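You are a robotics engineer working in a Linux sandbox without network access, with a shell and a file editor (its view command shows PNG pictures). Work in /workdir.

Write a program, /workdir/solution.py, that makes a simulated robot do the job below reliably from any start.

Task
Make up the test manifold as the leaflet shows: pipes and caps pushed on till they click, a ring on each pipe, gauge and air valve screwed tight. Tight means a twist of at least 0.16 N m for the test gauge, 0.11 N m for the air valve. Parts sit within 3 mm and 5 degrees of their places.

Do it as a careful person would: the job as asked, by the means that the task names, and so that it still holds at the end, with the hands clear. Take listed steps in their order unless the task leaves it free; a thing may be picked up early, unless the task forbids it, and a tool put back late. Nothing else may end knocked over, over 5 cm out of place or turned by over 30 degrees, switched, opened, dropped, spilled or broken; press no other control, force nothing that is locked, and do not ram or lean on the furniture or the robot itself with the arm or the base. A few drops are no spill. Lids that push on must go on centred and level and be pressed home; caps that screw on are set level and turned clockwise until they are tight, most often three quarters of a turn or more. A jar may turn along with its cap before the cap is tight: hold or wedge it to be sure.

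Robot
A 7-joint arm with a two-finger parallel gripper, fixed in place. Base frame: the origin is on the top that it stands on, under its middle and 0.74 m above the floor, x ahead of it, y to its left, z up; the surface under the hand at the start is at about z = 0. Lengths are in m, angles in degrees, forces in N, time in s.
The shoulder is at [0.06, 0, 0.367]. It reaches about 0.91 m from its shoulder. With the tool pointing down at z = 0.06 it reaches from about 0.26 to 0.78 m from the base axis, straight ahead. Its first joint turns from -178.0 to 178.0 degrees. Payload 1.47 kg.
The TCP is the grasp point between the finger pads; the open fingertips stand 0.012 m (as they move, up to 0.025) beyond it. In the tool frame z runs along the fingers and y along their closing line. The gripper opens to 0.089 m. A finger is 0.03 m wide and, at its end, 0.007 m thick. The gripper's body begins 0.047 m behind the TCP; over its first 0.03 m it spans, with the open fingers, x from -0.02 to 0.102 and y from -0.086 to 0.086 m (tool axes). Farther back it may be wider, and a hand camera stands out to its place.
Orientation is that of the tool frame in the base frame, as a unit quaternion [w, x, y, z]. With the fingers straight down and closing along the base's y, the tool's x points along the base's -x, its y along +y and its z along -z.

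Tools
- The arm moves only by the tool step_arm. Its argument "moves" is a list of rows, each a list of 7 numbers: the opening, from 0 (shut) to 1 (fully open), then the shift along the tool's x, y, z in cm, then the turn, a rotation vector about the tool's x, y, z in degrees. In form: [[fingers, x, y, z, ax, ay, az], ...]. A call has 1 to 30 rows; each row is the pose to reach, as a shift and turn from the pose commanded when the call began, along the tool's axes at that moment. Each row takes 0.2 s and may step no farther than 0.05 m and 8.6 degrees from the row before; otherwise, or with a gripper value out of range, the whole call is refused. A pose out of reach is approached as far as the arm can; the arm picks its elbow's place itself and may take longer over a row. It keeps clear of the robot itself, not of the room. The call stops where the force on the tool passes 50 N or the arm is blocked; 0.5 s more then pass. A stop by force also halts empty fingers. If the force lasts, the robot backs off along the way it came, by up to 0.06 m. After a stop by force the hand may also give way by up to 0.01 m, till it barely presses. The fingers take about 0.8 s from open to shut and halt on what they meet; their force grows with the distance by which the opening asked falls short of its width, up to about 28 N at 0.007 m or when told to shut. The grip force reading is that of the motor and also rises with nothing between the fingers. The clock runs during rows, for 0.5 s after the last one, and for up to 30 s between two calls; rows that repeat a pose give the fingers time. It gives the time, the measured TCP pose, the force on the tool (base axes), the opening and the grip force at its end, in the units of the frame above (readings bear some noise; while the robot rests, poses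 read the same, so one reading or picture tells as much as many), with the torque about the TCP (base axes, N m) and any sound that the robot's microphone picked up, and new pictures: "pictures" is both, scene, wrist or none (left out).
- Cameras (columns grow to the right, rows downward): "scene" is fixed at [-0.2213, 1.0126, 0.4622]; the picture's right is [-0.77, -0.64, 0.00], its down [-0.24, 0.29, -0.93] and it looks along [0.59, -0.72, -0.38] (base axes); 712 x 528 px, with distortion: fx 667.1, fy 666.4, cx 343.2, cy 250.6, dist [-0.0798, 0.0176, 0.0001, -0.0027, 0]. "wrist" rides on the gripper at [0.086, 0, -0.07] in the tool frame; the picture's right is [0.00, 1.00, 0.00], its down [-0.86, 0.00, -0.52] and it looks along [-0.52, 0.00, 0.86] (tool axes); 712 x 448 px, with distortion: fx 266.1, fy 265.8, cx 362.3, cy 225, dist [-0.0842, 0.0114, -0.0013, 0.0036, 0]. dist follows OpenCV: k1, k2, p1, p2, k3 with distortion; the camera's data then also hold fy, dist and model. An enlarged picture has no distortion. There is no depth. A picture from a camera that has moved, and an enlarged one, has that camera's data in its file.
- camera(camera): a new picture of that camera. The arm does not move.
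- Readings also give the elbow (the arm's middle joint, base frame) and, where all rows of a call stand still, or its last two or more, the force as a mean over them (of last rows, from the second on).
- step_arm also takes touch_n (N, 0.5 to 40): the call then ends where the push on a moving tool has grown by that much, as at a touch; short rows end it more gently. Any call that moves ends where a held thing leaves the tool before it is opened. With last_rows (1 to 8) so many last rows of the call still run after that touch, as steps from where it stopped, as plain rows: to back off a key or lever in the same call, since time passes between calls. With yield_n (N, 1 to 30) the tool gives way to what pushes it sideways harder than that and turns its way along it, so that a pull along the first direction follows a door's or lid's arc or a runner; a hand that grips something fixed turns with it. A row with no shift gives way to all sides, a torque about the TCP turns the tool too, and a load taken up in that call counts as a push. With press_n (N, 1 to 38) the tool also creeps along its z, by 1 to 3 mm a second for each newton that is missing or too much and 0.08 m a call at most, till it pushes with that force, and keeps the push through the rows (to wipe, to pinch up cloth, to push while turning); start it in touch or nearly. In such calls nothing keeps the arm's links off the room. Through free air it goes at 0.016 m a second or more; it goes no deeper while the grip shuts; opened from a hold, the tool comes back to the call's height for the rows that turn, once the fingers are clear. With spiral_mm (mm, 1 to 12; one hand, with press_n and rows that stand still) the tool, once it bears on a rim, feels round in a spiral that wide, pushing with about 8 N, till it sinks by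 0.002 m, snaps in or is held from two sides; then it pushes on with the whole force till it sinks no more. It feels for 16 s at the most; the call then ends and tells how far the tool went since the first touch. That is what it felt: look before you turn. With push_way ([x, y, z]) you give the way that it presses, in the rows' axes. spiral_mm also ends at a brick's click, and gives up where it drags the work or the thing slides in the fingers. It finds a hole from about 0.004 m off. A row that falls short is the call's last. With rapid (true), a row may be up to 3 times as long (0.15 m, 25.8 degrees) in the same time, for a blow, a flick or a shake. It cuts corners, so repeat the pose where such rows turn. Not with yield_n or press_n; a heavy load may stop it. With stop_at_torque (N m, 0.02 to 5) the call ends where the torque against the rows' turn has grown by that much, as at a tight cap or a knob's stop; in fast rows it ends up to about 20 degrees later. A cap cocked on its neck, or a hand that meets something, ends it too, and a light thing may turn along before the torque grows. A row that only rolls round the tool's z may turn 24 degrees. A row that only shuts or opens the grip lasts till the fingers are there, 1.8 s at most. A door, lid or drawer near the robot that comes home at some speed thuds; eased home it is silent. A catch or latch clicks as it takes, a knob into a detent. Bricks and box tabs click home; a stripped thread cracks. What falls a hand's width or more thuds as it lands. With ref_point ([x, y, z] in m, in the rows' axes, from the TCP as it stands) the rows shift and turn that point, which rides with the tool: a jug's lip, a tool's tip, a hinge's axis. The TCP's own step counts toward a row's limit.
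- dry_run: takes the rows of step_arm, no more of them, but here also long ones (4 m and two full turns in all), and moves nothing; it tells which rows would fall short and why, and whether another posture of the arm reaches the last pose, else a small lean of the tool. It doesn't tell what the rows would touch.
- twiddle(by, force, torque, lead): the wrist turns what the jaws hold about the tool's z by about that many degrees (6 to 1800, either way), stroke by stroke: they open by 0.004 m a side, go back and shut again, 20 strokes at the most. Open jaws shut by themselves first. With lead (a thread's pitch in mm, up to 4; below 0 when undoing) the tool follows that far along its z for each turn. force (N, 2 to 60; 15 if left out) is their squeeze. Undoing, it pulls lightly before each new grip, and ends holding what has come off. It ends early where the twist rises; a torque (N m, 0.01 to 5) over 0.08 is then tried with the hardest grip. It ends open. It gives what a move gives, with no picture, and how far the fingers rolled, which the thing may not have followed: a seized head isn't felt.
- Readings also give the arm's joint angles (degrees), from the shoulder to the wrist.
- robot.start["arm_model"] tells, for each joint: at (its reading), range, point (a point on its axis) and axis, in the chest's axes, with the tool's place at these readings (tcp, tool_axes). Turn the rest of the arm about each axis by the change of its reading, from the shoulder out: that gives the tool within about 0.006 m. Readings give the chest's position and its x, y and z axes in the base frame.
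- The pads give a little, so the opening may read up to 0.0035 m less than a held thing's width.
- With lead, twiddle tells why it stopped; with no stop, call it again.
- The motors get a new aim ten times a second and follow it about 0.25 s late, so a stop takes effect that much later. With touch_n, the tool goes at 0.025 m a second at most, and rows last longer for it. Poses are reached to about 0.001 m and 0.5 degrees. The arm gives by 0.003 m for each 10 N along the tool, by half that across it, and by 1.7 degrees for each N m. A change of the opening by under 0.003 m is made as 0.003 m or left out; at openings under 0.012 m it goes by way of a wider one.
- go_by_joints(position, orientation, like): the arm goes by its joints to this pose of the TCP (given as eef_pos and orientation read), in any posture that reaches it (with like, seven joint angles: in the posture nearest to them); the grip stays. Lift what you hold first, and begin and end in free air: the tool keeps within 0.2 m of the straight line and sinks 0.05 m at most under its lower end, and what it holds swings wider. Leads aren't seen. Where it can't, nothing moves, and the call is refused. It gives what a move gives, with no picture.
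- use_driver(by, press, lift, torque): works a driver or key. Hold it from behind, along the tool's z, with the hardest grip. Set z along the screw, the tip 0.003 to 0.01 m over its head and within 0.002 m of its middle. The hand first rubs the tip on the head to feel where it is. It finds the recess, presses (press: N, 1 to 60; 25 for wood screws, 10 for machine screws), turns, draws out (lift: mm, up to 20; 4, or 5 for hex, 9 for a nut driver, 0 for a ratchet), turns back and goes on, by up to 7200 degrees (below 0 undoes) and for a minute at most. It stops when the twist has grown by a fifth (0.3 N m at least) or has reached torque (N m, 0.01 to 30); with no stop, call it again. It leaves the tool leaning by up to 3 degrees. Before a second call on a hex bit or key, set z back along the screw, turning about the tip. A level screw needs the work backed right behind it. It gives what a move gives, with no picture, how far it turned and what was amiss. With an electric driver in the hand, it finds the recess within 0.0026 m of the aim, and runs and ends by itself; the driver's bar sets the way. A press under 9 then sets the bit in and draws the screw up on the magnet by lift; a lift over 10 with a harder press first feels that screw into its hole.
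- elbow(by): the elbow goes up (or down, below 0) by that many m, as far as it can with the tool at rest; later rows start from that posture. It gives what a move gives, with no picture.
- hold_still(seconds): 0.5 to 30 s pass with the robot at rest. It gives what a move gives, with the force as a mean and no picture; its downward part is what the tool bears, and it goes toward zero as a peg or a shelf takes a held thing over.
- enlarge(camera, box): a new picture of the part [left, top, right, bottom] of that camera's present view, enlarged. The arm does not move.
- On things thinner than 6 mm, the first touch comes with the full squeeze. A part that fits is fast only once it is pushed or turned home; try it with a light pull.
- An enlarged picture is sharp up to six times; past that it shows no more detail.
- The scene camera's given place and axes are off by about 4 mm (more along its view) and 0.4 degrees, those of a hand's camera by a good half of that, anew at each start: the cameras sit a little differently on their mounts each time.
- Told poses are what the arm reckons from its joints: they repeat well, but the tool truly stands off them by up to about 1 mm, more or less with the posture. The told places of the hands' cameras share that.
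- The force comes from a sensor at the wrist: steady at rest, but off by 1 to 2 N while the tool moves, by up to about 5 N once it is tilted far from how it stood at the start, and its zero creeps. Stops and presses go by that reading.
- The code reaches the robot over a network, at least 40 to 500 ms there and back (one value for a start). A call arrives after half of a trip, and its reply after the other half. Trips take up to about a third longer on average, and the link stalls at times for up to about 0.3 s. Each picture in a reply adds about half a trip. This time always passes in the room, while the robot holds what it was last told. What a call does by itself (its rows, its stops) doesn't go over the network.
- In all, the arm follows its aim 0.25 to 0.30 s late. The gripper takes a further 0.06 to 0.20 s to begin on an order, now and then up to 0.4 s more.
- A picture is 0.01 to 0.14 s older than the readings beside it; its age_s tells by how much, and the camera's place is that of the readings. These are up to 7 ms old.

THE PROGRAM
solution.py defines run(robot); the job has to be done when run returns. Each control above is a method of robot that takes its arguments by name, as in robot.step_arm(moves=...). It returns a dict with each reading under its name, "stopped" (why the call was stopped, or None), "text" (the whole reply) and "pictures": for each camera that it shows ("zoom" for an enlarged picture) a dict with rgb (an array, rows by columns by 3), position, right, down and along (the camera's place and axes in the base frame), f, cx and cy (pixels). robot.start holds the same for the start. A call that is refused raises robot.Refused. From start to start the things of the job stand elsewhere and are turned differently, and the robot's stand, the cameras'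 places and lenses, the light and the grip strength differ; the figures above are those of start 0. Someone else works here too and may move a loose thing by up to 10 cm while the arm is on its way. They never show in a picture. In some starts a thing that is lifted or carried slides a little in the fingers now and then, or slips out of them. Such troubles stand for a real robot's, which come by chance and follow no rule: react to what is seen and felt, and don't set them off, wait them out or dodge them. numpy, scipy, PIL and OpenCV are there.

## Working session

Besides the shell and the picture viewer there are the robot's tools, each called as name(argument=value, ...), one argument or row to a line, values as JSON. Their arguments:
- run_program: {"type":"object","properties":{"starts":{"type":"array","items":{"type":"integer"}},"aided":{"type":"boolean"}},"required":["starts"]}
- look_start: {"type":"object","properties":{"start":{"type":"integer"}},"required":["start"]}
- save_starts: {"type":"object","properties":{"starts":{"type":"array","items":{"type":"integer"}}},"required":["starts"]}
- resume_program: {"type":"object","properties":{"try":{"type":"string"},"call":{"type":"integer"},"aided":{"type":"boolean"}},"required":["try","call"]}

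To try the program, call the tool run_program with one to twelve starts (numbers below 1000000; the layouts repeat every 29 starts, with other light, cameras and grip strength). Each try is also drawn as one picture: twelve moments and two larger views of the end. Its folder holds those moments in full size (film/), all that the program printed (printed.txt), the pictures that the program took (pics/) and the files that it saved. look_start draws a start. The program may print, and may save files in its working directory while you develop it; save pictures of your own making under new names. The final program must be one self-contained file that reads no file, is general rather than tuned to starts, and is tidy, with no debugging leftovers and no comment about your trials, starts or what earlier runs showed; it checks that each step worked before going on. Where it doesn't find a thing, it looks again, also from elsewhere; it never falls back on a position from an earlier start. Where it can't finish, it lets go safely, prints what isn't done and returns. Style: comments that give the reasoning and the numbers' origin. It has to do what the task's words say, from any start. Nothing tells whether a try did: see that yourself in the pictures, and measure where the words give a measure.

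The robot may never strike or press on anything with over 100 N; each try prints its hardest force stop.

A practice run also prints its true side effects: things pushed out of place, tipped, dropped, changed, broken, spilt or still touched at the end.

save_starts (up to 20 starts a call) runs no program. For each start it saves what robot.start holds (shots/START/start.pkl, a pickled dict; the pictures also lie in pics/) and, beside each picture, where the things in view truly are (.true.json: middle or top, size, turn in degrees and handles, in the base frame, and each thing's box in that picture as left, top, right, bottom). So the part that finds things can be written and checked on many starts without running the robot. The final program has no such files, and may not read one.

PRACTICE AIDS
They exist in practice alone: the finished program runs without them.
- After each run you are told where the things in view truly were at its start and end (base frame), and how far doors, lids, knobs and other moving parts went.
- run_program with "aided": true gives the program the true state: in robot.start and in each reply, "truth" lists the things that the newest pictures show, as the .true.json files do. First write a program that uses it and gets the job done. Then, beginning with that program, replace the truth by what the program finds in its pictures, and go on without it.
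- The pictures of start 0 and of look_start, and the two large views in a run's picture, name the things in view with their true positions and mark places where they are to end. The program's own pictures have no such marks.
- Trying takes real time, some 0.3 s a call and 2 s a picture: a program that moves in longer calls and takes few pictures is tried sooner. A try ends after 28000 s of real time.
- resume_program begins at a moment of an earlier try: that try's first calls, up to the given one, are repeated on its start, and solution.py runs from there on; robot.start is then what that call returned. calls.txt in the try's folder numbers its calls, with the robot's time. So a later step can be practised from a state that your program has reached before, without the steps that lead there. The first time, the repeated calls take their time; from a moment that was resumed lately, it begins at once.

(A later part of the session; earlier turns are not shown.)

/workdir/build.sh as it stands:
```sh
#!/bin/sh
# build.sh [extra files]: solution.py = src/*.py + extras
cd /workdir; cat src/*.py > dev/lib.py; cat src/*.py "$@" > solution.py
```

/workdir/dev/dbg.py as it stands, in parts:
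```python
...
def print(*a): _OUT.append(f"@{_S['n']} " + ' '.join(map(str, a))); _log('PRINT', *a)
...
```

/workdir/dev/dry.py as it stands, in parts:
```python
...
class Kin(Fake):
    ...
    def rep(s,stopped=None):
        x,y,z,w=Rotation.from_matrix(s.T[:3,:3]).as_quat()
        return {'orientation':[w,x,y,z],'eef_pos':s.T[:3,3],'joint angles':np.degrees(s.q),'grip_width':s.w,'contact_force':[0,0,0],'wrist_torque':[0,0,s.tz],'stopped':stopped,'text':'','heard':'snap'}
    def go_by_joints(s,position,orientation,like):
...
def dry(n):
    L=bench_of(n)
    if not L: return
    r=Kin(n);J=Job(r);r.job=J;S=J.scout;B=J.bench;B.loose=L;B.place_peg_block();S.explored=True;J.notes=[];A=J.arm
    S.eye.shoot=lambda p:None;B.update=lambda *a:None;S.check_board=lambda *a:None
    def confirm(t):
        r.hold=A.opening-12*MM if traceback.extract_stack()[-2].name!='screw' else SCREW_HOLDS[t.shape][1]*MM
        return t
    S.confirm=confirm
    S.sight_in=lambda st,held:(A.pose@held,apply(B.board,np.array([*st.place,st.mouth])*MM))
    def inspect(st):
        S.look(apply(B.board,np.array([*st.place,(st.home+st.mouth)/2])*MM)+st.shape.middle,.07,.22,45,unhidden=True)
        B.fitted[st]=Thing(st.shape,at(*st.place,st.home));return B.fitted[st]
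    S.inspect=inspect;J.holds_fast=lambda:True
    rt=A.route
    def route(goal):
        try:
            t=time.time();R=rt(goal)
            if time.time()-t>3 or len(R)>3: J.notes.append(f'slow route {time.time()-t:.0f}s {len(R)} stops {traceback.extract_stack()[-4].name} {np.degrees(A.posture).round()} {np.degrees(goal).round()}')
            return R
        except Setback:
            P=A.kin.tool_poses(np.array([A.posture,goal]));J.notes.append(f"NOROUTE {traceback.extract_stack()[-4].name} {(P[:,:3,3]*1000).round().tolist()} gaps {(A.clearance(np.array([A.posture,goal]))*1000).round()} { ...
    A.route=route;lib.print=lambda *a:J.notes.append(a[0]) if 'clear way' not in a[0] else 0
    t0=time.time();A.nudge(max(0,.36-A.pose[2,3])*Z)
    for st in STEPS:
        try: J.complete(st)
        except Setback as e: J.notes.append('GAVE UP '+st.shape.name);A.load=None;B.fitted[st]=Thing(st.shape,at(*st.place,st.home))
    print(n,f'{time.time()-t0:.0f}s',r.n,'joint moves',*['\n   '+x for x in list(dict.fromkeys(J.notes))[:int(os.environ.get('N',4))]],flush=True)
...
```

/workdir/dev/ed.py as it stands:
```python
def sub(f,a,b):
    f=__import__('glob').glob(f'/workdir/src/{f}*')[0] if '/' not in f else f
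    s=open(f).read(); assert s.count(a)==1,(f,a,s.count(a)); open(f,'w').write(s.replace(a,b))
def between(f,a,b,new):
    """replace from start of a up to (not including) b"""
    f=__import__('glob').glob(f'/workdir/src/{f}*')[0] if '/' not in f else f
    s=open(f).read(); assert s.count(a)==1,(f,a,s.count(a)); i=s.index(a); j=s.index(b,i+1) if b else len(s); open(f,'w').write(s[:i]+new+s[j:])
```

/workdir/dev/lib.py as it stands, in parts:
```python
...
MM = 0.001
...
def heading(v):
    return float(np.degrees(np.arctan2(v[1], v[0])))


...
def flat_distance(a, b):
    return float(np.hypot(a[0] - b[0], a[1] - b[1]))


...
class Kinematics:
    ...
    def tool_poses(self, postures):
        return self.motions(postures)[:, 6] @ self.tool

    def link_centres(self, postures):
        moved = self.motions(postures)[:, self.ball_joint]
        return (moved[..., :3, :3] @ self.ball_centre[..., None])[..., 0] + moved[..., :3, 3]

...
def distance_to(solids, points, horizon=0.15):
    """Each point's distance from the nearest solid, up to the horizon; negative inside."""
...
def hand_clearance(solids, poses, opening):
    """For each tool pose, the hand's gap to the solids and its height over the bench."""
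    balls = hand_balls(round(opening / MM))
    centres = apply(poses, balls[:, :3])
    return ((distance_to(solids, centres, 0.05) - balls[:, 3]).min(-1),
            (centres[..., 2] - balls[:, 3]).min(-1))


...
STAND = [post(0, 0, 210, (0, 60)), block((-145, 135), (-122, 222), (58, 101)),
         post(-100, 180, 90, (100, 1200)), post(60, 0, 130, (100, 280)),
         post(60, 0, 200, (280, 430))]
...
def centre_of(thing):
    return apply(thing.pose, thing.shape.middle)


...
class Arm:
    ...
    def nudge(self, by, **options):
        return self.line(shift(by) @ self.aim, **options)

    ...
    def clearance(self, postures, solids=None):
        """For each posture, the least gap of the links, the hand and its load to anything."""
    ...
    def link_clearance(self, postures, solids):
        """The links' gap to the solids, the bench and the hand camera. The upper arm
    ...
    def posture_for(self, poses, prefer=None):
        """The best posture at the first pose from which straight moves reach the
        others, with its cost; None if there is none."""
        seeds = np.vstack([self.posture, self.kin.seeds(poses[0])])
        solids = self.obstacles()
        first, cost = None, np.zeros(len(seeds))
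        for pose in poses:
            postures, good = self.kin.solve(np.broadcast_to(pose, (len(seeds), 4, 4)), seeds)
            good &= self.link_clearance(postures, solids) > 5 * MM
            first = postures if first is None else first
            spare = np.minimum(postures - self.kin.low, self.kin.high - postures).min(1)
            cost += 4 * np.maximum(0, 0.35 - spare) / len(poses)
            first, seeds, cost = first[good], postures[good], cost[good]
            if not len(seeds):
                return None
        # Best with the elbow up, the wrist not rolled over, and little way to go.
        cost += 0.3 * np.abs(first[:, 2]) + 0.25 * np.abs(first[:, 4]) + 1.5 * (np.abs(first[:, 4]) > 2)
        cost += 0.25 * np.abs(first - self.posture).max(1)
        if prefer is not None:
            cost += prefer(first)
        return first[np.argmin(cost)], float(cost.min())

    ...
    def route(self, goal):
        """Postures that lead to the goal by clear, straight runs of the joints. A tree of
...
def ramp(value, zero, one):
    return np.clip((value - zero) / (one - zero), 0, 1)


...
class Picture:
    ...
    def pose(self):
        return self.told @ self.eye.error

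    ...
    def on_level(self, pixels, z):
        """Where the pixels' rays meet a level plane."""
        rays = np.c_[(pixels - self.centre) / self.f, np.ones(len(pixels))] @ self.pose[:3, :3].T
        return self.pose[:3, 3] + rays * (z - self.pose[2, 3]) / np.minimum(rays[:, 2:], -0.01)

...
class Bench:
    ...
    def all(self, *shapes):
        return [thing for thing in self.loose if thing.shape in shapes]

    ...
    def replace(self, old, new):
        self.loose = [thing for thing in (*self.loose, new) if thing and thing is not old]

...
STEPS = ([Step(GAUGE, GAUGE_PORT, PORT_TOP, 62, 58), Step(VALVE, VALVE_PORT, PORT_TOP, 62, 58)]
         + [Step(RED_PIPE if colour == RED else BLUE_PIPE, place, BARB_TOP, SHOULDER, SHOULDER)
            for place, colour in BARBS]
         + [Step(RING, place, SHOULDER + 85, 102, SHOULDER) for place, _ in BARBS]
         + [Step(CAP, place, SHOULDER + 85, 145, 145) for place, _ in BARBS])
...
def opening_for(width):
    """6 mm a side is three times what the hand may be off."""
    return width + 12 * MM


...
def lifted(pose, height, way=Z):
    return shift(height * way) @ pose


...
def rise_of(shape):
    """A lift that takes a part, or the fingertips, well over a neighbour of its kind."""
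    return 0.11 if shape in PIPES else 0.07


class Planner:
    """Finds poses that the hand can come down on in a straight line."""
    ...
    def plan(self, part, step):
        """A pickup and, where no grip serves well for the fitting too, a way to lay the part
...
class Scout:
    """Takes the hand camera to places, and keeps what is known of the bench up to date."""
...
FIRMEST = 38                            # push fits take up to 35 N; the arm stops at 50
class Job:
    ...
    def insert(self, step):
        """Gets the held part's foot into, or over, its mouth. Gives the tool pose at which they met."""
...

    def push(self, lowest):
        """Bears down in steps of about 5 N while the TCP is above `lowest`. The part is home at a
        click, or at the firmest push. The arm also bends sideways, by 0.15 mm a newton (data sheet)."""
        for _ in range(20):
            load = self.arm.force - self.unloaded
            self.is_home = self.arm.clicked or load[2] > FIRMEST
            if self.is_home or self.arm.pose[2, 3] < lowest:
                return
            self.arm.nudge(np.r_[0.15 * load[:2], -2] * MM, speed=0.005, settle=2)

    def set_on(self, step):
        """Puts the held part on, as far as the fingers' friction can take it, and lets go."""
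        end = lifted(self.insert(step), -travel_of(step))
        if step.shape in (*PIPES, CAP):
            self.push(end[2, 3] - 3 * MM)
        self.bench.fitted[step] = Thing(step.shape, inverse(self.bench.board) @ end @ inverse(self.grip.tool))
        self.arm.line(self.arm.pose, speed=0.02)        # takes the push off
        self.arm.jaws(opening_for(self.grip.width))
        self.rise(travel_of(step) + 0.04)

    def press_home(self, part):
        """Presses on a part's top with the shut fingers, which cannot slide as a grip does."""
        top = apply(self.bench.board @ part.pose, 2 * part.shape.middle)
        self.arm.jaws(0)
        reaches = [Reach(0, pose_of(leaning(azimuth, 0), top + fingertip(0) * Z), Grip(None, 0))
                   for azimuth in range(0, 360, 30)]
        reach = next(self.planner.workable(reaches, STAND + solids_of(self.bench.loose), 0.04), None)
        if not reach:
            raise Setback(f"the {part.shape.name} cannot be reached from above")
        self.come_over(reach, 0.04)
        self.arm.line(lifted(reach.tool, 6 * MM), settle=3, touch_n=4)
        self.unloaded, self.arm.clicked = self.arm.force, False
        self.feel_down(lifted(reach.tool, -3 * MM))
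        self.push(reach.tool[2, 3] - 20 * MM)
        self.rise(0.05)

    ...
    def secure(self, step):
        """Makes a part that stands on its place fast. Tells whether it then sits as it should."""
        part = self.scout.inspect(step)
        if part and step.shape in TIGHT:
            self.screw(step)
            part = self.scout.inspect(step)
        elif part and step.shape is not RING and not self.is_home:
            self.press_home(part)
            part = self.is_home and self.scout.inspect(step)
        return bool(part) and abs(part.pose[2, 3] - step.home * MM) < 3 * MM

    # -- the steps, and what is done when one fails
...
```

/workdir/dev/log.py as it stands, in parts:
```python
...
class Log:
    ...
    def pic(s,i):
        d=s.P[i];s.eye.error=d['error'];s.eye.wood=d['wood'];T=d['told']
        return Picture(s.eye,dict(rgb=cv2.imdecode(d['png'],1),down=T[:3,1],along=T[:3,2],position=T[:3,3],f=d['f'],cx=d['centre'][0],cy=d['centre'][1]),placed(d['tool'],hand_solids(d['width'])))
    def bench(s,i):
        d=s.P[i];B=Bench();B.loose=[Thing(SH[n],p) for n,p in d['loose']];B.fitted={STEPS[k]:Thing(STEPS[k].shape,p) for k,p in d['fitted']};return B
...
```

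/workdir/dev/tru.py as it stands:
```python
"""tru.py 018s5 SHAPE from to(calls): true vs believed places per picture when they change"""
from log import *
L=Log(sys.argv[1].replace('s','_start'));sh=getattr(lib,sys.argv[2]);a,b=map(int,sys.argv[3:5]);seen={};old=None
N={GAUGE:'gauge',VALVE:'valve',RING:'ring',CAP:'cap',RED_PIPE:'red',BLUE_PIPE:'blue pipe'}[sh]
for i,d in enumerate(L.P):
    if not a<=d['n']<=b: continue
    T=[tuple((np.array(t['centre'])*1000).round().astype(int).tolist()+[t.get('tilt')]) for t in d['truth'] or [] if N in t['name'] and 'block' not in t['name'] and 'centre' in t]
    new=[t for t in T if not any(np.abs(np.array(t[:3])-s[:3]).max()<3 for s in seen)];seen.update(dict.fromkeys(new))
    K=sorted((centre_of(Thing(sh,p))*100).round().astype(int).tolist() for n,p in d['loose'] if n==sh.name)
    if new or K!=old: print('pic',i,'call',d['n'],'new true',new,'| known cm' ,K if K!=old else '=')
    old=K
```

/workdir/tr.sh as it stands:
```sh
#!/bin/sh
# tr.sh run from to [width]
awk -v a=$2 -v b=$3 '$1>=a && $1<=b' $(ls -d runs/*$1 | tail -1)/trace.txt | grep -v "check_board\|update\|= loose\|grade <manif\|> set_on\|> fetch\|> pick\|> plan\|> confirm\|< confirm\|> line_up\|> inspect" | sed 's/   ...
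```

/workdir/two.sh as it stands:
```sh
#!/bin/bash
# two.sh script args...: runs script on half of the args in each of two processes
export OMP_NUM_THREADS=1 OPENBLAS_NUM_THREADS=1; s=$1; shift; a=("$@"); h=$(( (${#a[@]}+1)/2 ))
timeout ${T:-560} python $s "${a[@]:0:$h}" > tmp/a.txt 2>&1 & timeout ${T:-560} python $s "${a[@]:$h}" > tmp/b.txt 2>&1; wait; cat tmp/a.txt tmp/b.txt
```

View /workdir/tmp/a.png

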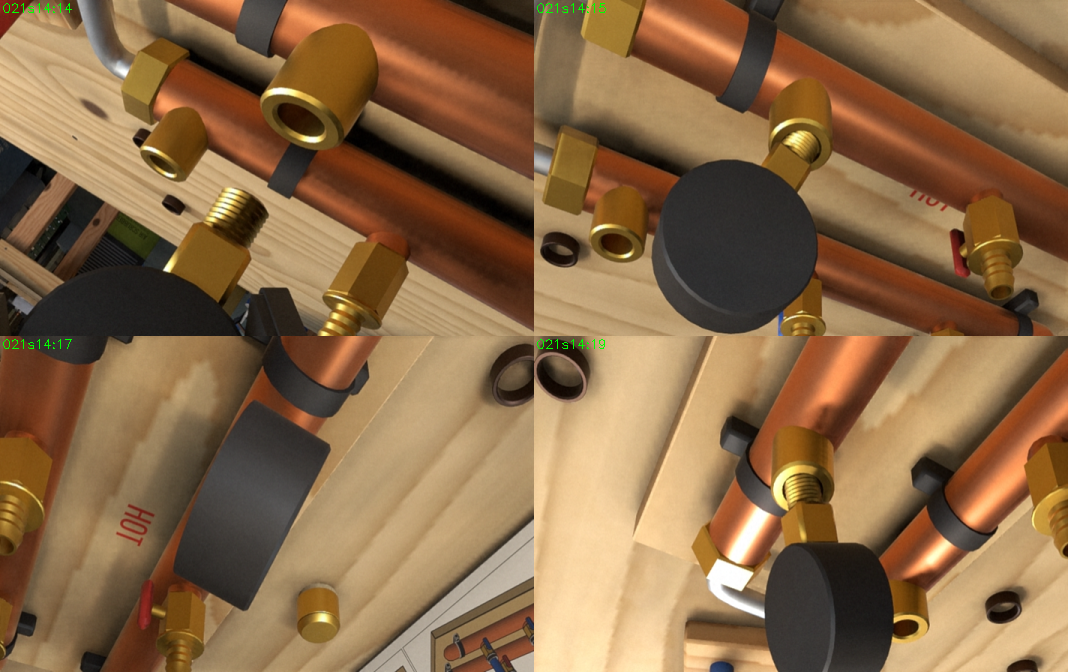

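```bash
cd /workdir && ./tr.sh 021_start14 199 211 150 | cut -c1-150; python dev/tru.py 021s14 VALVE 190 230 | cut -c1-200; ./tr.sh 021_start14 530 538 150; ./tr.sh 021_start14 584 592 150
```

```text
199 . 2r [ 0.84 -0.01 0. ] [ 369.1 -343. 185.1] F [0.3 0.1 0.4] Tz 0.01 w 74.9 
200 . pic 40 [230, 39, 497, 206]
200 < plan ((3.882 P[ 358.4 -337.3 30.9]z[ 0.67 -0.23 -0.71]x-19 G21 [ 0. 0. 1000.]) None)
201 . 2r [0.37 0. 0. ] [ 369.1 -343. 185. ] F [0.3 0.1 0.5] Tz 0.01 w 32.7 
202 . J[-74 37 2 147 -49 -47 -6] [ 357.8 -337.2 100.8] F [ 0.2 -0.1 0.4] Tz -0.03 w 32.3 
203 . 2r [ 0.37 0. -0. ] [ 357.9 -337.4 100.7] F [ 0.2 -0. 0.4] Tz -0.02 w 32.3 
204 . pic 41 [292, 255, 430, 342]
204 grade <air valve [ 387.1 -347.1 9. ] tilt90.0 yaw-109.0> 0.70
205 . 2r [ 0.37 0.01 -0.12] [ 357.9 -337.4 100.7] F [0.2 0. 0.4] Tz -0.03 w 32.3 
206 . 5r [ 0.37 4.95 -0. ] {'touch_n': 5} [ 358.2 -337.5 30.4] F [0.1 0.1 0.5] Tz -0.03 w 32.3 
207 . 2r [ 0.14 0. -0. ] [ 358.3 -337.3 30.4] F [0. 0.1 0.5] Tz -0.03 w 12.9 
208 . 2r [ 0.37 0. -0. ] [ 358.3 -337.3 30.4] F [0. 0.1 0.5] Tz -0.03 w 32.3 
209 . 7r [ 0.37 -4.95 -0. ] [ 358.8 -337. 100.6] F [0.3 0.2 0.4] Tz -0.05 w 32.7 
209 ! pick the fingers did not close on the air valve
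209 ! fetch the fingers did not close on the air valve
209 PRINT air valve: the fingers did not close on the air valve
209 > regroup [air valve (-110, -40)]
209 > clear_hand air valve
210 . 10r [ 0.37 -7.06 0. ] [ 358.5 -337.3 200.9] F [0.2 0.2 0.3] Tz -0.05 w 32.7 
210 > refind_board
210 > look [ 370.5 -126.2 -0. ] 0.250 0.450
211 . J[-50 -8 2 144 -36 16 10] [ 385. -363.7 286.6] F [0.1 0.1 0.5] Tz -0.01 w 32.7 
pic 38 call 196 new true [(364, -339, 9, 90)] | known cm [[36, -34, 1]]
pic 42 call 214 new true [(309, -391, 9, 90)] | known cm []
530 . pic 94 [29, 0, 502, 298]
530 grade <ring [ 293. -148. 81.8] tilt0.0 yaw-134.9> 0.82
530 < inspect <ring [ 69.9 -40. 81.8] tilt0.0 yaw-0.0>
530 < secure True
530 < complete None
530 > complete [cap (25, 40)]
530 > look [ 85.3 -152.2 13.5] 0.080 0.250 20
531 . J[-78 -23 -2 163 -1 62 1] [ 92.2 -188.7 185.3] F [ 1.2 0.8 -0.1] Tz 0.05 w 31.9 
532 . 2r [ 0.36 0. -0. ] [ 92.1 -188.8 185.2] F [ 1.1 0.8 -0.2] Tz 0.05 w 31.9 
533 . pic 95 [239, 41, 488, 198]
533 < plan ((1.067 P[ 84.4 -154.5 31.4]z[ 0. 0.5 -0.87]x-90 G24 [ 0. 0. 1000.]) None)
534 . 2r [0.41 0. 0. ] [ 92.1 -188.8 185.2] F [ 1.1 0.8 -0.2] Tz 0.05 w 36.1 
534 REFUSED go_by_joints it found no way there; nothing moved
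535 . J[-79 -12 -4 164 1 54 2] [ 88.9 -176.2 141.9] F [ 0.9 0.9 -0.1] Tz 0.05 w 36.1 
535 REFUSED go_by_joints it found no way there; nothing moved
536 . J[-79 -7 -5 165 2 50 2] [ 86.4 -166.1 120.7] F [ 1.1 0.7 -0.4] Tz 0.06 w 36.1 
536 REFUSED go_by_joints it found no way there; nothing moved
537 . J[-79 -4 -5 165 3 48 3] [ 84.6 -160. 111.1] F [ 0.9 0.7 -0.1] Tz 0.05 w 36.1 
537 REFUSED go_by_joints it found no way there; nothing moved
537 ! pick a joint move was refused: it found no way there; nothing moved
537 ! fetch a joint move was refused: it found no way there; nothing moved
537 PRINT cap: a joint move was refused: it found no way there; nothing moved
537 > regroup [cap (25, 40)]
537 > clear_hand cap
538 . 10r [ 0.41 -8.74 -0. ] [ 84.7 -160. 210.6] F [ 1. 0.7 -0.2] Tz 0.05 w 36.5 
538 > refind_board
538 > look [ 370.7 -126.8 -0. ] 0.250 0.450
584 . pic 104 [254, 50, 475, 189]
585 . pic 105 [166, 0, 478, 197]
585 grade <cap [ 381.6 -172.6 145.5] tilt0.0 yaw-135.0> 0.72
585 < inspect <cap [ 25.1 40. 145.5] tilt0.0 yaw-0.0>
585 < secure True
585 > complete [cap (115, 40)]
585 > look [ 209. -121.2 13.5] 0.080 0.250 20
586 . J[-40 -14 1 156 0 60 0] [ 237.9 -144.1 185.3] F [ 1.1 0.8 -0.2] Tz 0.07 w 36.5 
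587 . 2r [ 0.41 0. -0. ] [ 238.2 -144.2 185.5] F [ 1.2 0.9 -0.1] Tz 0.08 w 36.5 
588 . pic 106 [238, 41, 487, 198]
588 < plan ((1.012 P[ 208.3 -117.5 30. ]z[-0.07 0.25 -0.97]x-75 G24 [ 0. 0. 1000.]) None)
589 . 2r [ 0.41 0. -0. ] [ 238.2 -144.2 185.5] F [ 1.2 0.8 -0.1] Tz 0.08 w 36.5 
590 . J[-92 -34 54 166 41 59 -1] [ 223.6 -130. 160.1] F [1.3 0.9 0. ] Tz 0.05 w 36.5 
590 REFUSED go_by_joints it found no way there; nothing moved
591 . J[-95 -26 59 169 42 48 -1] [ 214.8 -125.8 126.6] F [ 1.4 1. -0.1] Tz 0.07 w 36.5 
591 REFUSED go_by_joints it found no way there; nothing moved
591 REFUSED go_by_joints it found no way there; nothing moved
591 REFUSED go_by_joints it found no way there; nothing moved
591 ! pick a joint move was refused: it found no way there; nothing moved
591 ! fetch a joint move was refused: it found no way there; nothing moved
591 PRINT cap: a joint move was refused: it found no way there; nothing moved
591 > regroup [cap (115, 40)]
591 > clear_hand cap
592 . 9r [ 0.41 -9.01 -0. ] [ 215.3 -125.6 220.9] F [ 1.3 1. -0.2] Tz 0.05 w 36.5 
592 > refind_board
592 > look [ 371.1 -126.6 -0. ] 0.250 0.450
```

```bash
cd /workdir && cat src/20_kin.py | sed -n 1,75p; grep -n "STAND" -A4 src/30_world.py | head -30; grep -h -B1 REFUSED runs/01[68]*/trace.txt runs/019*/trace.txt runs/021*/trace.txt | grep " J\[" | cut -c14-90 | sed 's/  */ /g'
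```

```text
# ---------------------------------------------------------------- the robot's shape

FULL_OPENING = 0.0888
PAD_HALF_WIDTH = 15 * MM
LENS, CAMERA = (0.086, 0, -0.07), (0.09, 0, -0.085)     # in the tool frame: eye point, housing's middle


def fingertip(opening):
    """How far the tips stand beyond the TCP: 12 mm when open (data sheet), then
    farther as they swing on 55 mm links that are parallel at an 18 mm opening."""
    return np.sqrt(0.055 ** 2 - (opening / 2 - 9 * MM) ** 2) - 30 * MM


def box_skin(xs, ys, zs, spacing):
    """Points all over the faces of a box, given by its limits."""
    ticks = [np.linspace(a, b, int(np.ceil(abs(b - a) / spacing)) + 1) for a, b in (xs, ys, zs)]
    points = grid(*ticks)
    return points[((points == points.min(0)) | (points == points.max(0))).any(1)]


@lru_cache(maxsize=None)
def hand_balls(opening_mm):
    """The hand as balls (x, y, z, radius) in the tool frame. The pads are exact; the
    farther a piece is from them, the more it is padded."""
    inner, tip = opening_mm / 2, fingertip(opening_mm * MM) / MM
    openings = (0, 21, 53, 89)
    knuckle = (0, np.interp(opening_mm, openings, (51, 62, 74, 86)),
               np.interp(opening_mm, openings, (-41, -43, -52, -69)))
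    joint = (0, inner + 32, tip - 62)
    link = np.linspace((0, inner + 15, tip - 43), joint, 4)
    pad = np.vstack([box_skin((-15, 15), (inner, inner + 7), (tip - 44, tip), 7.5),
                     grid((-8, 0, 8), [inner + 14], np.linspace(tip - 44, tip - 11, 5))])
    links = np.vstack([link - 12 * X, link, link + 12 * X, np.linspace(joint, knuckle, 4),
                       np.linspace(knuckle, (0, 50, -90), 5)])
    body = []
    for z, back, front in zip(np.linspace(-50, -150, 8), np.linspace(-19, -35, 8),
                              np.linspace(27, 35, 8)):
        layer = box_skin((back, front), (-48, 48), (z, z), 12)
        rim = (np.abs(layer[:, 1]) > 47) | (layer[:, 0] < back + 1) | (layer[:, 0] > front - 1)
        body.append(layer[rim] if body else layer)
    fittings = np.vstack([box_skin((-55, -35), (-16, 16), (-120, -83), 20),
                          grid([0], (-11, 0, 11), [0]).repeat(4, 0)
                          + np.tile([(75, 0, -81), (96, 0, -68), (108, 0, -87), (86, 0, -101)], (3, 1)),
                          np.linspace((40, 0, -124), (78, 0, -96), 4)])
    mirror = (1, -1, 1)
    pieces = [(pad, 0), (pad * mirror, 0), (links, 4), (links * mirror, 4),
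              (np.vstack(body), 5), (fittings, 6)]
    return np.vstack([np.c_[points, np.full(len(points), r)] for points, r in pieces]) * MM


class Kinematics:
    """The arm as robot.start["arm_model"] tells it. Postures come in stacks (n x 7)."""

    def __init__(self, start):
        model = start["arm_model"]
        chest = pose_of(np.array(start["chest axes"]).T, start["chest position"])
        self.at = np.radians(model["at"])
        self.low, self.high = np.radians(model["range"]).T
        self.low[3] = np.radians(22)        # straight moves count the arm as stretched at 24
        self.axes = unit(np.array(model["axis"]) @ chest[:3, :3].T)
        self.points = apply(chest, model["point"])
        self.tool = chest @ pose_of(np.array(model["tool_axes"]).T, model["tcp"])
        self.shoulder = self.points[0]
        self.cross = np.array([np.cross(np.eye(3), axis) for axis in self.axes])

        # Balls along the links: (the joint that they ride behind, centre, radius).
        _, shoulder, upper, elbow, wrist, _, flange = self.points
        forearm = wrist - self.axes[4] * ((wrist - elbow) @ self.axes[4])
        knuckle = flange - self.axes[6] * ((flange - wrist) @ self.axes[6])
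        balls = [(2, p, 0.065) for p in np.linspace(shoulder, upper, 5)[1:]]
        balls += [(3, elbow, 0.08)]
        balls += [(3, p, 0.055) for p in np.linspace(forearm, wrist, 7)]
        balls += [(5, knuckle, 0.055), (5, (knuckle + flange) / 2, 0.048), (5, flange, 0.048)]
        self.ball_joint, self.ball_centre, self.ball_radius = map(np.array, zip(*balls))

75:STAND = [post(0, 0, 210, (0, 60)), block((-145, 135), (-122, 222), (58, 101)),
76-         post(-100, 180, 90, (100, 1200)), post(60, 0, 130, (100, 280)),
77-         post(60, 0, 200, (280, 430))]
78-
79-
 . J[ -37 3 0 138 -123 -57 48] [409.8 -2.2 298.4] F [ 0.2 -0.2 -
 . J[-25 10 6 120 -85 -15 46] [663.9 -64.5 361.5] F [ 0.6 -0.2 -1. ] Tz
 . J[ 25 44 10 68 3 126 -2] [402.1 242.9 301.2] F [ 0.1 -0.4 -0.3] Tz
 . J[ 12 36 63 161 14 -42 134] [148.1 434.3 160.4] F [ 0.7 -0.7 -0.1] Tz
 . J[ -32 16 -7 121 -126 -63 49] [456.9 -51.9 298.5] F [ 0.2 -0.3 -
 . J[-17 16 -5 109 -93 -18 52] [693.9 -93.9 365.2] F [ 0.6 -0.4 -1.1] Tz
 . J[ 47 16 12 142 -87 -35 32] [ 84.5 454.8 220.4] F [-0.1 -0.1 -0.8] Tz
 . J[ -98 -41 -4 140 4 95 -134] [ 36.9 -212.8 389.2] F [-0.5 -0
 . J[-44 -3 -1 142 100 -31 -65] [ 210.4 -421.2 298.5] F [ 2.3 -1.5 -2.8]
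 . J[ 58 -46 -37 96 62 83 -105] OTHERPOSTURE [283.7 109.9 887.8] 
 . J[ 19 -68 -2 62 -37 117 100] [ -36.6 -210.4 831.9] F [-0.1 2. -0.5
 . J[-29 0 -3 120 -69 -12 36] [ 637.2 -213.2 476. ] F [0.2 0.3 0.8] Tz
 . J[ 3 3 1 137 -117 -51 54] [367.5 238.1 299.1] F [-0.2 0.2 -
 . J[ 2 8 -2 124 -80 -12 50] [639.2 125.5 336. ] F [-0.4 0. -0.1] Tz
 . J[ 14 32 -61 128 -11 83 141] [ 168.8 -275.6 218.8] F [1.2 2.7 0.3] Tz
 . J[ 14 17 -57 120 -135 -71 46] [401.6 -75.8 299.8] F [ 0.4 -0.1 
 . J[-26 52 68 142 132 -59 -21] [210.1 87. 110.4] F [-0.3 -0.4 0.4] Tz
 . J[-37 54 77 154 123 -55 -49] [184.3 76. 104.6] F [-0.2 -0.2 0.3] Tz
 . J[-25 51 67 142 132 -58 -22] [209.2 86.6 109.9] F [ 0.4 -0.1 0.4] Tz
 . J[-37 53 77 154 123 -54 -49] [184.3 75.8 103.9] F [ 0.1 -0.2 0.5] Tz
 . J[ -50 6 -1 158 -117 -50 20] [334.9 -3. 219.3] F [-0.3 0. -
 . J[-45 9 -3 143 -83 -12 17] [ 451.2 -251.3 190.5] F [-0.3 0.2 -0.6]
 . J[-37 21 0 106 32 96 -6] [ 451. -122.3 280.5] F [-0.1 0.1 -0.9
 . J[-79 13 3 147 -79 -36 29] [ 357.7 -337.1 220.4] F [ 0.5 0.8 -0.4]
 . J[ 20 -25 5 157 -54 56 -62] [402.8 8.1 280.5] F [ 1. 0.8 -0.4] T
 . J[ 11 9 4 142 -75 7 -24] [499. 168.4 172. ] F [ 1.4 0.5 -0.4] T
 . J[ 7 26 0 124 -113 -50 42] [418.3 263.1 220.9] F [ 1.4 1.1 -
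 . J[ -78 64 46 78 3 92 -129] [ 480.4 -256.3 158.8] F [ 0.7 -1.
 . J[ 64 30 6 108 -54 33 6] [323.8 555.1 177.9] F [-0.2 0.1 -0.2] T
 . J[-88 -32 -2 133 -1 91 1] [ 55.5 -265.8 395.8] F [ 0.2 -0.2 0.5
 . J[-86 -36 -4 140 -2 88 2] [ 57.1 -245.3 368.3] F [-0.3 -0.3 0.5
 . J[ 8 9 2 125 95 -15 -24] [623.2 -38.8 308.6] F [ 0. 0.6 -1. ] Tz
 . J[ 25 -13 26 166 12 32 23] [231.1 196.6 136. ] F [ 0.4 -0.4 -0.3] Tz
 . J[ 14 -10 39 169 18 23 35] [229.8 192.1 114.4] F [ 1. 0.1 -0.4] Tz
 . J[ 9 -8 45 170 21 18 40] [229.1 188.7 105.4] F [0.8 0.2 0.1] Tz 0.
 . J[-39 -1 3 121 -89 -24 51] [ 606.2 -186.5 462.8] F [-0.6 0.3 -0.7]
 . J[-90 30 3 134 -89 -41 23] [ 303. -389.5 160.4] F [ 0.4 0.3 -0.2]
 . J[-79 -12 -4 164 1 54 2] [ 88.9 -176.2 141.9] F [ 0.9 0.9 -0.1]
 . J[-79 -7 -5 165 2 50 2] [ 86.4 -166.1 120.7] F [ 1.1 0.7 -0.4]
 . J[-79 -4 -5 165 3 48 3] [ 84.6 -160. 111.1] F [ 0.9 0.7 -0.1]
 . J[-92 -34 54 166 41 59 -1] [ 223.6 -130. 160.1] F [1.3 0.9 0. ] Tz
 . J[-95 -26 59 169 42 48 -1] [ 214.8 -125.8 126.6] F [ 1.4 1. -0.1]
 . J[ -42 27 64 128 26 51 -118] [424.4 265.9 222.2] F [ 0.7 -1.4 
```

```bash
cd /workdir && export OMP_NUM_THREADS=1 OPENBLAS_NUM_THREADS=1 && cat > tmp/j1.py <<'E'
import sys; sys.path.insert(0,'dev')
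from log import *
import re
np.set_printoptions(suppress=True,linewidth=200)
L=Log('021_start14');A=L.arm;k=A.kin
print(np.degrees(k.low).round(),np.degrees(k.high).round())
def info(Q):
    c=k.link_centres(Q);d=(distance_to(STAND,c)-k.ball_radius)[:,4:]
    P=k.tool_poses(Q);h=hand_clearance(STAND,P,.036)[0]
    # flange/wrist balls to upper arm balls
    own=(np.linalg.norm(c[:,-4:,None]-c[:,None,:4],axis=3)-k.ball_radius[-4:,None]-k.ball_radius[:4]).min((1,2))
    return np.c_[d.min(1)*1000,d.argmin(1),h*1000,own*1000].round()
R=np.radians([[-79,-4,-5,165,3,48,3],[-95,-26,59,169,42,48,-1],[9,-8,45,170,21,18,40],[-37,54,77,154,123,-55,-49]])
print(info(R))
Q=[]
for f in glob.glob('runs/01[689]*/trace.txt')+glob.glob('runs/021*/trace.txt'):
    Q+=[list(map(int,m.split())) for m in re.findall(r'J\[([-\d ]+)\]',open(f).read())]
Q=np.unique(np.array(Q),axis=0);I=info(np.radians(Q));print(len(Q))
for col in (0,2,3):
    o=np.argsort(I[:,col])[:12];print(col);print(np.c_[Q[o],I[o]].astype(int))
print(np.bincount(Q[:,3])[160:])
E
python tmp/j1.py
```

```text
[-175. -116. -175.   22. -175.  -95. -175.] [175. 118. 175. 181. 175. 178. 175.]
[[ 35.   5.  15. 114.]
 [ 18.   6.  44.  99.]
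 [ 14.   5.  44.  95.]
 [ 57.  10.  15. 107.]]
3349
0
[[ -35  -42  -31   91 -110  150  118  -16    0   44  271]
 [ 109   38  -43  159  -11  -54 -147    4    0   44  138]
 [  13   -7    1  172    0   45    0    5    5   13   88]
 [ -23   -6    0  172  -17   44   -8    6    5    3   88]
 [  -1   -4   15  172    5   12   53    6    5   44   88]
 [  13   -8    0  172    7   31    7    6    5   44   88]
 [ -18   -8   -2  172    6   31    8    6    5   44   88]
 [  90   -6  -49  172  -22   13  -72    6    5   44   88]
 [  26   -3   -2  172   -1   12  -27    6    5   44   88]
 [ -43   -8    1  172  -13   31  -15    6    5   41   88]
 [ -64  -10   28  172   12   32   -4    6    5   41   88]
 [ -68   36   -8  168 -101  -40  -35    9    8   38   75]]
2
[[-23  -6   0 172 -17  44  -8   6   5   3  88]
 [ 62   0   2 162  14  32  18  48   5  11 126]
 [-50   1   1 163   6  46   4  45   5  11 122]
 [ 69  -2   6 169   0  13  29  19   5  12  99]
 [ 13  -7   1 172   0  45   0   5   5  13  88]
 [ 70   5   2 156  -8  34 -11  70   0  14 150]
 [-79  -4  -5 165   3  48   3  35   5  15 114]
 [-37  54  77 154 123 -55 -49  57  10  15 107]
 [ 14  -6   0 171  -1  45   0  10   5  18  91]
 [-36  -2   4 166 -14  45  -8  31   5  18 111]
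 [-46   2 -26 162  -8  46  -6  49   5  18 126]
 [-37  53  77 154 123 -54 -49  58  10  18 107]]
3
[[ -80   -2  -19  166 -119  -37   28   23    8   34   68]
 [ 100   14  -17  166  113  -45   -3   30    8   38   70]
 [-108   13  -12  166 -110  -51   -1   34    8   40   70]
 [-108   14  -11  166 -110  -51   -1   33    8   39   70]
 [ -66   14  -11  166 -109  -50    0   34    8   41   71]
 [ -66   13  -10  166 -109  -50    1   34    8   41   71]
 [  56   -2   30  165  119  -37  -30   28    8   38   71]
 [  98   14  -16  166  112  -45   -3   31    8   39   71]
 [  57   13   12  166  108  -51    0   35    8   43   72]
 [ -67   14  -10  166 -108  -51    0   35    8   43   72]
 [  59   13   10  166  108  -50   -1   35    8   43   72]
 [  51   -2   17  165  118  -38  -28   28    8   40   72]]
[41 43 30 19 23 24 49 18  9  8  7  7  9]
```

```bash
cd /workdir && ./tr.sh 021_start13 654 659 150; echo; ./tr.sh 021_start15 455 468 170; echo;  ./tr.sh 021_start17 418 445 150 | grep -v "\. 2r\|\. J\["
```

```text
654 . pic 108 [244, 0, 511, 168]
654 grade <cap [307.7 289.9 145.4] tilt0.0 yaw-89.7> 0.91
654 < inspect <cap [-20.3 -40.3 145.4] tilt0.0 yaw0.0>
654 < secure True
654 > complete [cap (70, -40)]
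654 > look [229.3 184.3 13.5] 0.080 0.250 20
655 . J[ 46 -18 2 159 1 52 0] [234.2 188.9 189.6] F [ 1. -0.3 0.2] Tz -0.01 w 36.7 
656 . 2r [0.41 0. 0. ] [234.4 189.1 189.6] F [ 1.1 -0.2 0.2] Tz -0.01 w 36.7 
657 . pic 109 [229, 38, 495, 206]
657 < plan ((0.784 P[228.8 188.6 30. ]z[-0. 0.26 -0.97]x-90 G24 [ 0. 0. 1000.]) None)
658 . 2r [ 0.41 0. -0. ] [234.4 189.1 189.6] F [ 1. -0.2 0.2] Tz -0.01 w 36.7 
658 ! pick there is no clear way for the arm
658 ! fetch there is no clear way for the arm
658 PRINT cap: there is no clear way for the arm
658 > regroup [cap (70, -40)]
658 > clear_hand cap
659 . 4r [ 0.41 -2.97 -0. ] [234.1 189. 220.2] F [ 0.6 -0.3 0.6] Tz 0.0 w 36.7 
659 > refind_board
659 > look [348.1 269.8 -0. ] 0.250 0.450

455 . 2r [ 0.36 -0. 0. ] [425.1 448.8 97.5] F [ 0.5 -0.2 -0.1] Tz 0.01 w 32.3 
456 . 5r [0.36 7. 0. ] {'touch_n': 5} [425.1 448.5 27.6] F [ 0.8 -0.6 -0.2] Tz 0.0 w 32.3 
457 . 2r [0.14 0. 0. ] [425. 448.5 27.6] F [ 0.9 -0.5 -0.2] Tz 0.0 w 19.9 
458 . 7r [ 0.14 -7. 0. ] [425.2 448.4 97.8] F [ 0.5 -0.5 -0.1] Tz 0.01 w 19.9 
458 < fetch None
458 > insert [ring (-20, -40)]
459 . J[ 20 -34 0 166 0 48 50] [306.1 90.8 219.6] F [ 1.2 -0.2 -0.6] Tz 0.0 w 19.9 
460 . 2r [ 0.14 -0.01 -0. ] [306.2 90.9 219.6] F [ 0.8 0. -0.6] Tz 0.0 w 19.9 
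460 > sight_in [ring (-20, -40)] P[ 0.1 0.3 27.6]z[ 0. -0. -1.]x60
461 . pic 71 [245, 196, 480, 344]
461 < sight_in (P[308.4 92.7 191.9]z[-0. 0. 1.]x-89 [306.1 91.9 167.1])
461 INHAND ring true-prior [ 0.8 -0.6 -2.2] true-fit [-1.4 -2.7 -2.1] tilt 0 fit 0 pic 71
462 . 2r [ 0.14 -0.03 -0.06] [304.3 90.1 219.4] F [ 1.1 -0.2 -0.7] Tz 0.0 w 19.9 
462 < line_up P[304. 90.1 194.9]z[ 0. -0. -1.]x-29
462 > slip_over [ring (-20, -40)] P[304. 90.1 194.9]z[ 0. -0. -1.]x-29 4
462 > sink [ring (-20, -40)] P[304. 90.1 194.9]z[ 0. -0. -1.]x-29
463 . 30r [0.14 4.76 0. ] {'touch_n': 4} [304.5 90. 195. ] F [ 0.6 -0.1 0.4] Tz 0.03 w 19.9 STOP  18: touch 
463 < sink -0.000
464 . 2r [ 0.14 0. -0. ] {'press_n': 8, 'spiral_mm': 4} [303.8 90.5 188.7] F [-0.8 -1.6 6.9] Tz 0.01 w 19.9 STOP  2: it sank and bears again, or is held from two sides 
465 . 2r [ 0.14 -0.3 0. ] [303.6 90.3 188.8] F [ 4.3 0.7 -8. ] Tz 0.0 w 19.9 
465 < slip_over False
466 . 4r [ 0.14 -3.1 0. ] [303.2 90.4 222.8] F [ 0.8 -0.1 -0.6] Tz 0.0 w 19.9 
467 . pic 72 [180, 0, 545, 230]
467 ! insert the ring does not go on
467 ! set_on the ring does not go on
467 PRINT ring: the ring does not go on
467 > regroup [ring (-20, -40)]
467 > clear_hand ring
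468 . 2r [ 0.14 -1. 0. ] [303.8 90.6 233. ] F [ 0.6 -0.4 -0.3] Tz 0.01 w 19.9 
468 > put_down ring (0.006 P[200.7 427.3 27.7]z[ 0. 0. -1.]x60 G20 [ 0. 0. 1000.])

418 > sight_in [ring (115, 40)] P[-0.3 0.3 27.8]z[ 0. -0. -1.]x-180
419 . pic 63 [244, 196, 477, 343]
419 < sight_in (P[ 660.7 -106.3 192.3]z[-0. 0. 1.]x75 [ 660.5 -107.2 167. ])
419 INHAND ring true-prior [-0.4 -1.3 -0.4] true-fit [-0.7 -1.7 -0.5] tilt 0 fit 0 pic 63
420 < line_up P[ 660.4 -107.8 194.7]z[ 0. -0. -1.]x-105
420 > slip_over [ring (115, 40)] P[ 660.4 -107.8 194.7]z[ 0. -0. -1.]x-105 4
420 > sink [ring (115, 40)] P[ 660.4 -107.8 194.7]z[ 0. -0. -1.]x-105
421 . 30r [ 0.14 4.76 -0. ] {'touch_n': 4} [ 660.5 -107.6 172.8] F [0.6 0.2 0.4] Tz -0.01 w 20.0 
422 . 29r [ 0.14 4.44 -0. ] {'touch_n': 4} [ 660.1 -107.3 128.2] F [ 0.7 -0.3 0. ] Tz 0.0 w 20.0 
422 < sink 0.066
422 < slip_over True
422 < insert P[ 660.1 -107.3 194.7]z[ 0. -0. -1.]x-105
425 . 10r [ 0.36 -10.5 -0. ] [ 660. -107.2 233.4] F [ 0.4 -0.2 0.6] Tz -0.01 w 32.0 
425 > secure [ring (115, 40)]
425 > look [ 660.2 -106.9 128.2] 0.070 0.220 45 169.896
428 . pic 64 [228, 37, 496, 206]
429 . pic 65 [170, 41, 526, 265]
429 grade <ring [ 660. -107. 85.5] tilt0.0 yaw-44.8> 0.92
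429 < inspect <ring [115. 40. 85.5] tilt0.0 yaw-0.0>
429 < secure False
429 PRINT ring: the ring does not sit right
429 > regroup [ring (115, 40)]
429 > clear_hand ring
430 > refind_board
430 > look [550.2 -54.4 -0. ] 0.250 0.450
433 . pic 66 [155, 0, 572, 263]
433 > look [ 660.4 -106.8 128.2] 0.070 0.220 45 169.904
436 . pic 67 [229, 38, 497, 206]
437 . pic 68 [171, 42, 526, 266]
437 grade <ring [ 660. -106.8 85.4] tilt0.0 yaw-44.8> 0.89
437 < inspect <ring [115. 40. 85.4] tilt0.0 yaw-0.0>
437 > secure [ring (115, 40)]
437 > look [ 660. -106.9 128.2] 0.070 0.220 45 169.896
440 . pic 69 [230, 38, 497, 206]
441 . pic 70 [171, 43, 526, 266]
441 grade <ring [ 659.9 -106.9 82.9] tilt0.0 yaw-44.8> 0.92
441 < inspect <ring [115. 40. 82.9] tilt0.0 yaw-0.0>
441 < secure True
441 < complete None
441 > complete [ring (-20, -40)]
441 > look [361.2 344.9 4.2] 0.080 0.250 20
445 . pic 71 [229, 38, 497, 206]
445 < plan ((1.637 P[361.2 344.2 27.2]z[ 0. 0. -1.]x-90 G20 [ 0. 0. 1000.]) None)
```

```bash
cd /workdir && export OMP_NUM_THREADS=1 OPENBLAS_NUM_THREADS=1 && cat > dev/pl.py <<'E'
"""pl.py run:pic:step ... : redo the plan and the route made after a close look"""
from log import *
import time
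np.set_printoptions(suppress=True,linewidth=200)
for a in sys.argv[1:]:
    r,i,st=a.split(':');i=int(i);step=STEPS[int(st)];L=Log(r.replace('s','_start'));p=L.pic(i);B=L.bench(i);A=L.arm
    S=Scout.__new__(Scout);S.bench=B;S.explored=True;A.obstacles=S.obstacles;A.posture=L.P[i]['posture'];A.pose=L.P[i]['tool']
    mid=p.on_level(np.array([[p.rgb.shape[1]/2,p.rgb.shape[0]/2]]),0)[0]
    part=min(B.all(step.shape),key=lambda t:flat_distance(centre_of(t),mid));pk,ld=Planner(A,B).plan(part,step)
    A.opening=A.width=opening_for(pk.grip.width)
    q,c=A.posture_for([lifted(pk.tool,h,pk.way) for h in (rise_of(step.shape),-5*MM)])
    print(a,'cost %.2f'%pk.cost,ld is not None,(pk.tool[:3,3]*1000).round(),pk.tool[:3,2].round(2),round(heading(pk.tool[:3,0])),np.degrees(q).round(),round(c,2),'gaps',(A.clearance(np.array([A.posture,q]))*1000).round(),(A.link_clearance(q[None],STAND)*1000).round(),(hand_clearance(STAND,A.kin.tool_poses(q[None]),A.opening)[0]*1000).round())
    print('  straight',(A.clearance(np.linspace(A.posture,q,12))*1000).round())
    try: print('  route',len(A.route(q)))
    except Setback as e: print(e)
E
python dev/pl.py 021s13:109:13 021s14:95:10 021s14:106:11
```

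```text
021s13:109:13 cost 0.32 False [229. 184.  27.] [-0. -0. -1.] -15 [  3.  -7.  52. 172.  24.  13.  46.] 1.24 gaps [44.  5.] [5.] [44.]
  straight [44. 43. 42. 38. 36. 34. 26. 18. 12.  8. 10.  5.]
  route 1
021s14:95:10 cost 1.07 False [  85. -154.   31.] [ 0.    0.5  -0.87] -90 [-84.  -1.   0. 166.   4.  46.   2.] 0.32 gaps [41.  7.] [33.] [7.]
  straight [41. 40. 39. 38. 38. 38. 35. 28. 21. 16. 12.  7.]
  route 1
021s14:106:11 cost 1.00 False [ 208. -117.   30.] [-0.07  0.25 -0.97] -75 [-103.  -21.   70.  171.   49.   40.   -5.] 1.55 gaps [27. 10.] [10.] [39.]
  straight [27. 25. 24. 23. 23. 22. 17.  9.  2.  1.  3. 10.]
  route 2
```

```bash
cd /workdir && export OMP_NUM_THREADS=1 OPENBLAS_NUM_THREADS=1 && PYTHONPATH=dev python - <<'E'
from ed import *
sub('40', """            cost += 4 * np.maximum(0, 0.35 - spare) / len(poses)
""", """            # The robot refuses some joint moves that end within 20 mm of its stand and column.
            gap = np.minimum(self.link_clearance(postures, STAND), hand_clearance(STAND, pose[None], self.opening)[0])
            cost += (4 * np.maximum(0, 0.35 - spare) + 2 * ramp(gap, 25 * MM, 10 * MM)) / len(poses)
""")
between('90', "    def push(self, lowest):", "    def set_on", '''    def push(self, most):
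        """Bears down in steps of about 5 N, up to `most`. The part is home at a click, or at the
        firmest push. The arm also bends sideways, by 0.15 mm a newton (data sheet)."""
        lowest = self.arm.pose[2, 3] - 20 * MM
        for _ in range(20):
            load = self.arm.force - self.unloaded
            self.is_home = self.arm.clicked or load[2] > FIRMEST
            if self.is_home or load[2] > most or self.arm.pose[2, 3] < lowest:
                return
            self.arm.nudge(np.r_[0.15 * load[:2], -2] * MM, speed=0.005, settle=2)

''')
sub('90', "            self.push(end[2, 3] - 3 * MM)\n", "            self.push(7)        # one step more, and the part may slide in the fingers\n")
sub('90', "        self.push(reach.tool[2, 3] - 20 * MM)\n", "        self.push(FIRMEST)\n")
sub('90', """        return bool(part) and abs(part.pose[2, 3] - step.home * MM) < 3 * MM
""", """        # The task allows 3 mm, and a height from one slanted picture is unsure by as much.
        return bool(part) and abs(part.pose[2, 3] - step.home * MM) < 6 * MM
""")
E
./build.sh dev/dbg.py; python dev/pl.py 021s13:109:13 021s14:95:10 021s14:106:11; sed -n '/^def hand_clearance/,/^STAND/p' src/30_world.py
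sed -i "s/'heard':'snap'}/'heard':'snap' if traceback.extract_stack()[-6].name=='press_home' else ''}/" dev/dry.py
```

```text
021s13:109:13 cost 1.38 False [229. 186.  31.] [ 0.13 -0.48 -0.87] 105 [ 63.   7.  -1. 154. -29.  45. -18.] 0.74 gaps [44. 22.] [70.] [41.]
  straight [44. 42. 37. 26. 18. 17. 14. 10.  3.  6. 14. 22.]
  route 2
021s14:95:10 cost 1.16 False [  85. -154.   31.] [ 0.    0.5  -0.87] -90 [-84.  -1.   0. 166.   4.  46.   2.] 1.32 gaps [41.  7.] [33.] [7.]
  straight [41. 40. 39. 38. 38. 38. 35. 28. 21. 16. 12.  7.]
  route 1
021s14:106:11 cost 1.87 False [ 213. -115.   30.] [-0.35 -0.61 -0.71] 60 [ -2.   4.   1. 167. -54.  50. -10.] 0.69 gaps [27. 17.] [31.] [42.]
  straight [27. 32. 21. 15. 16. 12.  2. -2.  6.  3.  3. 17.]
  route 3
def hand_clearance(solids, poses, opening):
    """For each tool pose, the hand's gap to the solids and its height over the bench."""
    balls = hand_balls(round(opening / MM))
    centres = apply(poses, balls[:, :3])
    return ((distance_to(solids, centres, 0.05) - balls[:, 3]).min(-1),
            (centres[..., 2] - balls[:, 3]).min(-1))


# The robot's own stand: foot, plate, pole, and the arm's column up to the shoulder.
STAND = [post(0, 0, 210, (0, 60)), block((-145, 135), (-122, 222), (58, 101)),
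```

```bash
cd /workdir && export OMP_NUM_THREADS=1 OPENBLAS_NUM_THREADS=1 && PYTHONPATH=dev python - <<'E'
from ed import *
between('40', "            # The robot refuses some joint moves", "            first, seeds, cost = first[good]", """            cost += 4 * np.maximum(0, 0.35 - spare) / len(poses)
""")
sub('40', """        if prefer is not None:
""", """        # The robot refuses some joint moves that end within 20 mm of its stand and column.
        gap = np.minimum(self.link_clearance(first, STAND), hand_clearance(STAND, poses[0][None], self.opening)[0])
        cost += 2.5 * ramp(gap, 25 * MM, 10 * MM)
        if prefer is not None:
""")
E
./build.sh dev/dbg.py; python dev/pl.py 021s13:109:13 021s14:95:10 021s14:106:11 | grep -v straight
python - <<'E'
s=open('dev/dry.py').read()
s=s.replace("'snap' if traceback.extract_stack()[-6].name=='press_home' else ''","'snap' if any(f.name=='press_home' for f in traceback.extract_stack()) else ''")
s=s.replace("S.inspect=inspect;","S.inspect=inspect;pu=J.push;J.push=lambda m:pu(m) if m>10 else setattr(J,'is_home',False);")
open('dev/dry.py','w').write(s)
E
T=2400 ./two.sh dev/dry.py $(seq 0 28) > tmp/dry.txt 2>&1 &
sleep 500; cat tmp/a.txt tmp/b.txt | cut -c1-200
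```

```text
021s13:109:13 cost 1.04 False [233. 183.  30.] [ 0.25 -0.07 -0.97] -15 [ 27.  18.  49. 158. 108. -30. -20.] 1.23 gaps [44. 24.] [70.] [44.]
  route 3
021s14:95:10 cost 1.70 False [  85. -160.   30.] [ 0.    0.71 -0.71] -90 [-85.  13.   0. 152.   4.  60.   1.] 2.63 gaps [41. 10.] [70.] [10.]
  route 1
021s14:106:11 cost 1.82 False [ 213. -115.   30.] [-0.35 -0.61 -0.71] 60 [ -2.   4.   1. 167. -54.  50. -10.] 0.69 gaps [27. 17.] [31.] [42.]
  route 3
0 45s 114 joint moves
1 83s 107 joint moves
2 66s 92 joint moves
3 58s 100 joint moves
4 53s 109 joint moves 
   slow route 16s 5 stops pick [ -9. -15.  -0. 159.  -8.  57. -13.] [  19.   10.  -49.  157. -154.  -18.  128.]
5 83s 257 joint moves 
   red pipe: no red pipe is found that the hand can take 
   NOROUTE survey [[-83.0, -121.0, 185.0], [-127.0, -66.0, 233.0]] gaps [32. 44.] [-111.   46.  -47.  124. -152.  -78.  -26.] [ 135.  -39.   36.  162.   40.   85. -160.] 
   slow route 0s 4 stops survey [-111.   46.  -47.  124. -152.  -78.  -26.] [-123.  -14.   -0.  151.   38.   58. -129.] 
   GAVE UP red pipe
6 53s 99 joint moves
7 36s 99 joint moves
15 72s 88 joint moves
16 40s 91 joint moves
17 46s 100 joint moves
18 65s 100 joint moves
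19 59s 99 joint moves
20 40s 93 joint moves
21 49s 105 joint moves
22 48s 108 joint moves
23 64s 116 joint moves 
   slow route 19s 2 stops pick [ 25.  43.  49. 130. 141. -64.  24.] [ 34.   1.  -0. 166.  -9.  43.  -4.] 
   slow route 0s 4 stops insert [ 121.   11. -119.  171.  -13.   21.  -54.] [ 25.  -1.  -0. 135.  -2.  61.  -5.] 
   slow route 0s 4 stops insert [ 59.   6.  -0. 156. -30.  44. -18.] [ -8. -24.   6. 163.  52.  37.  76.]
```

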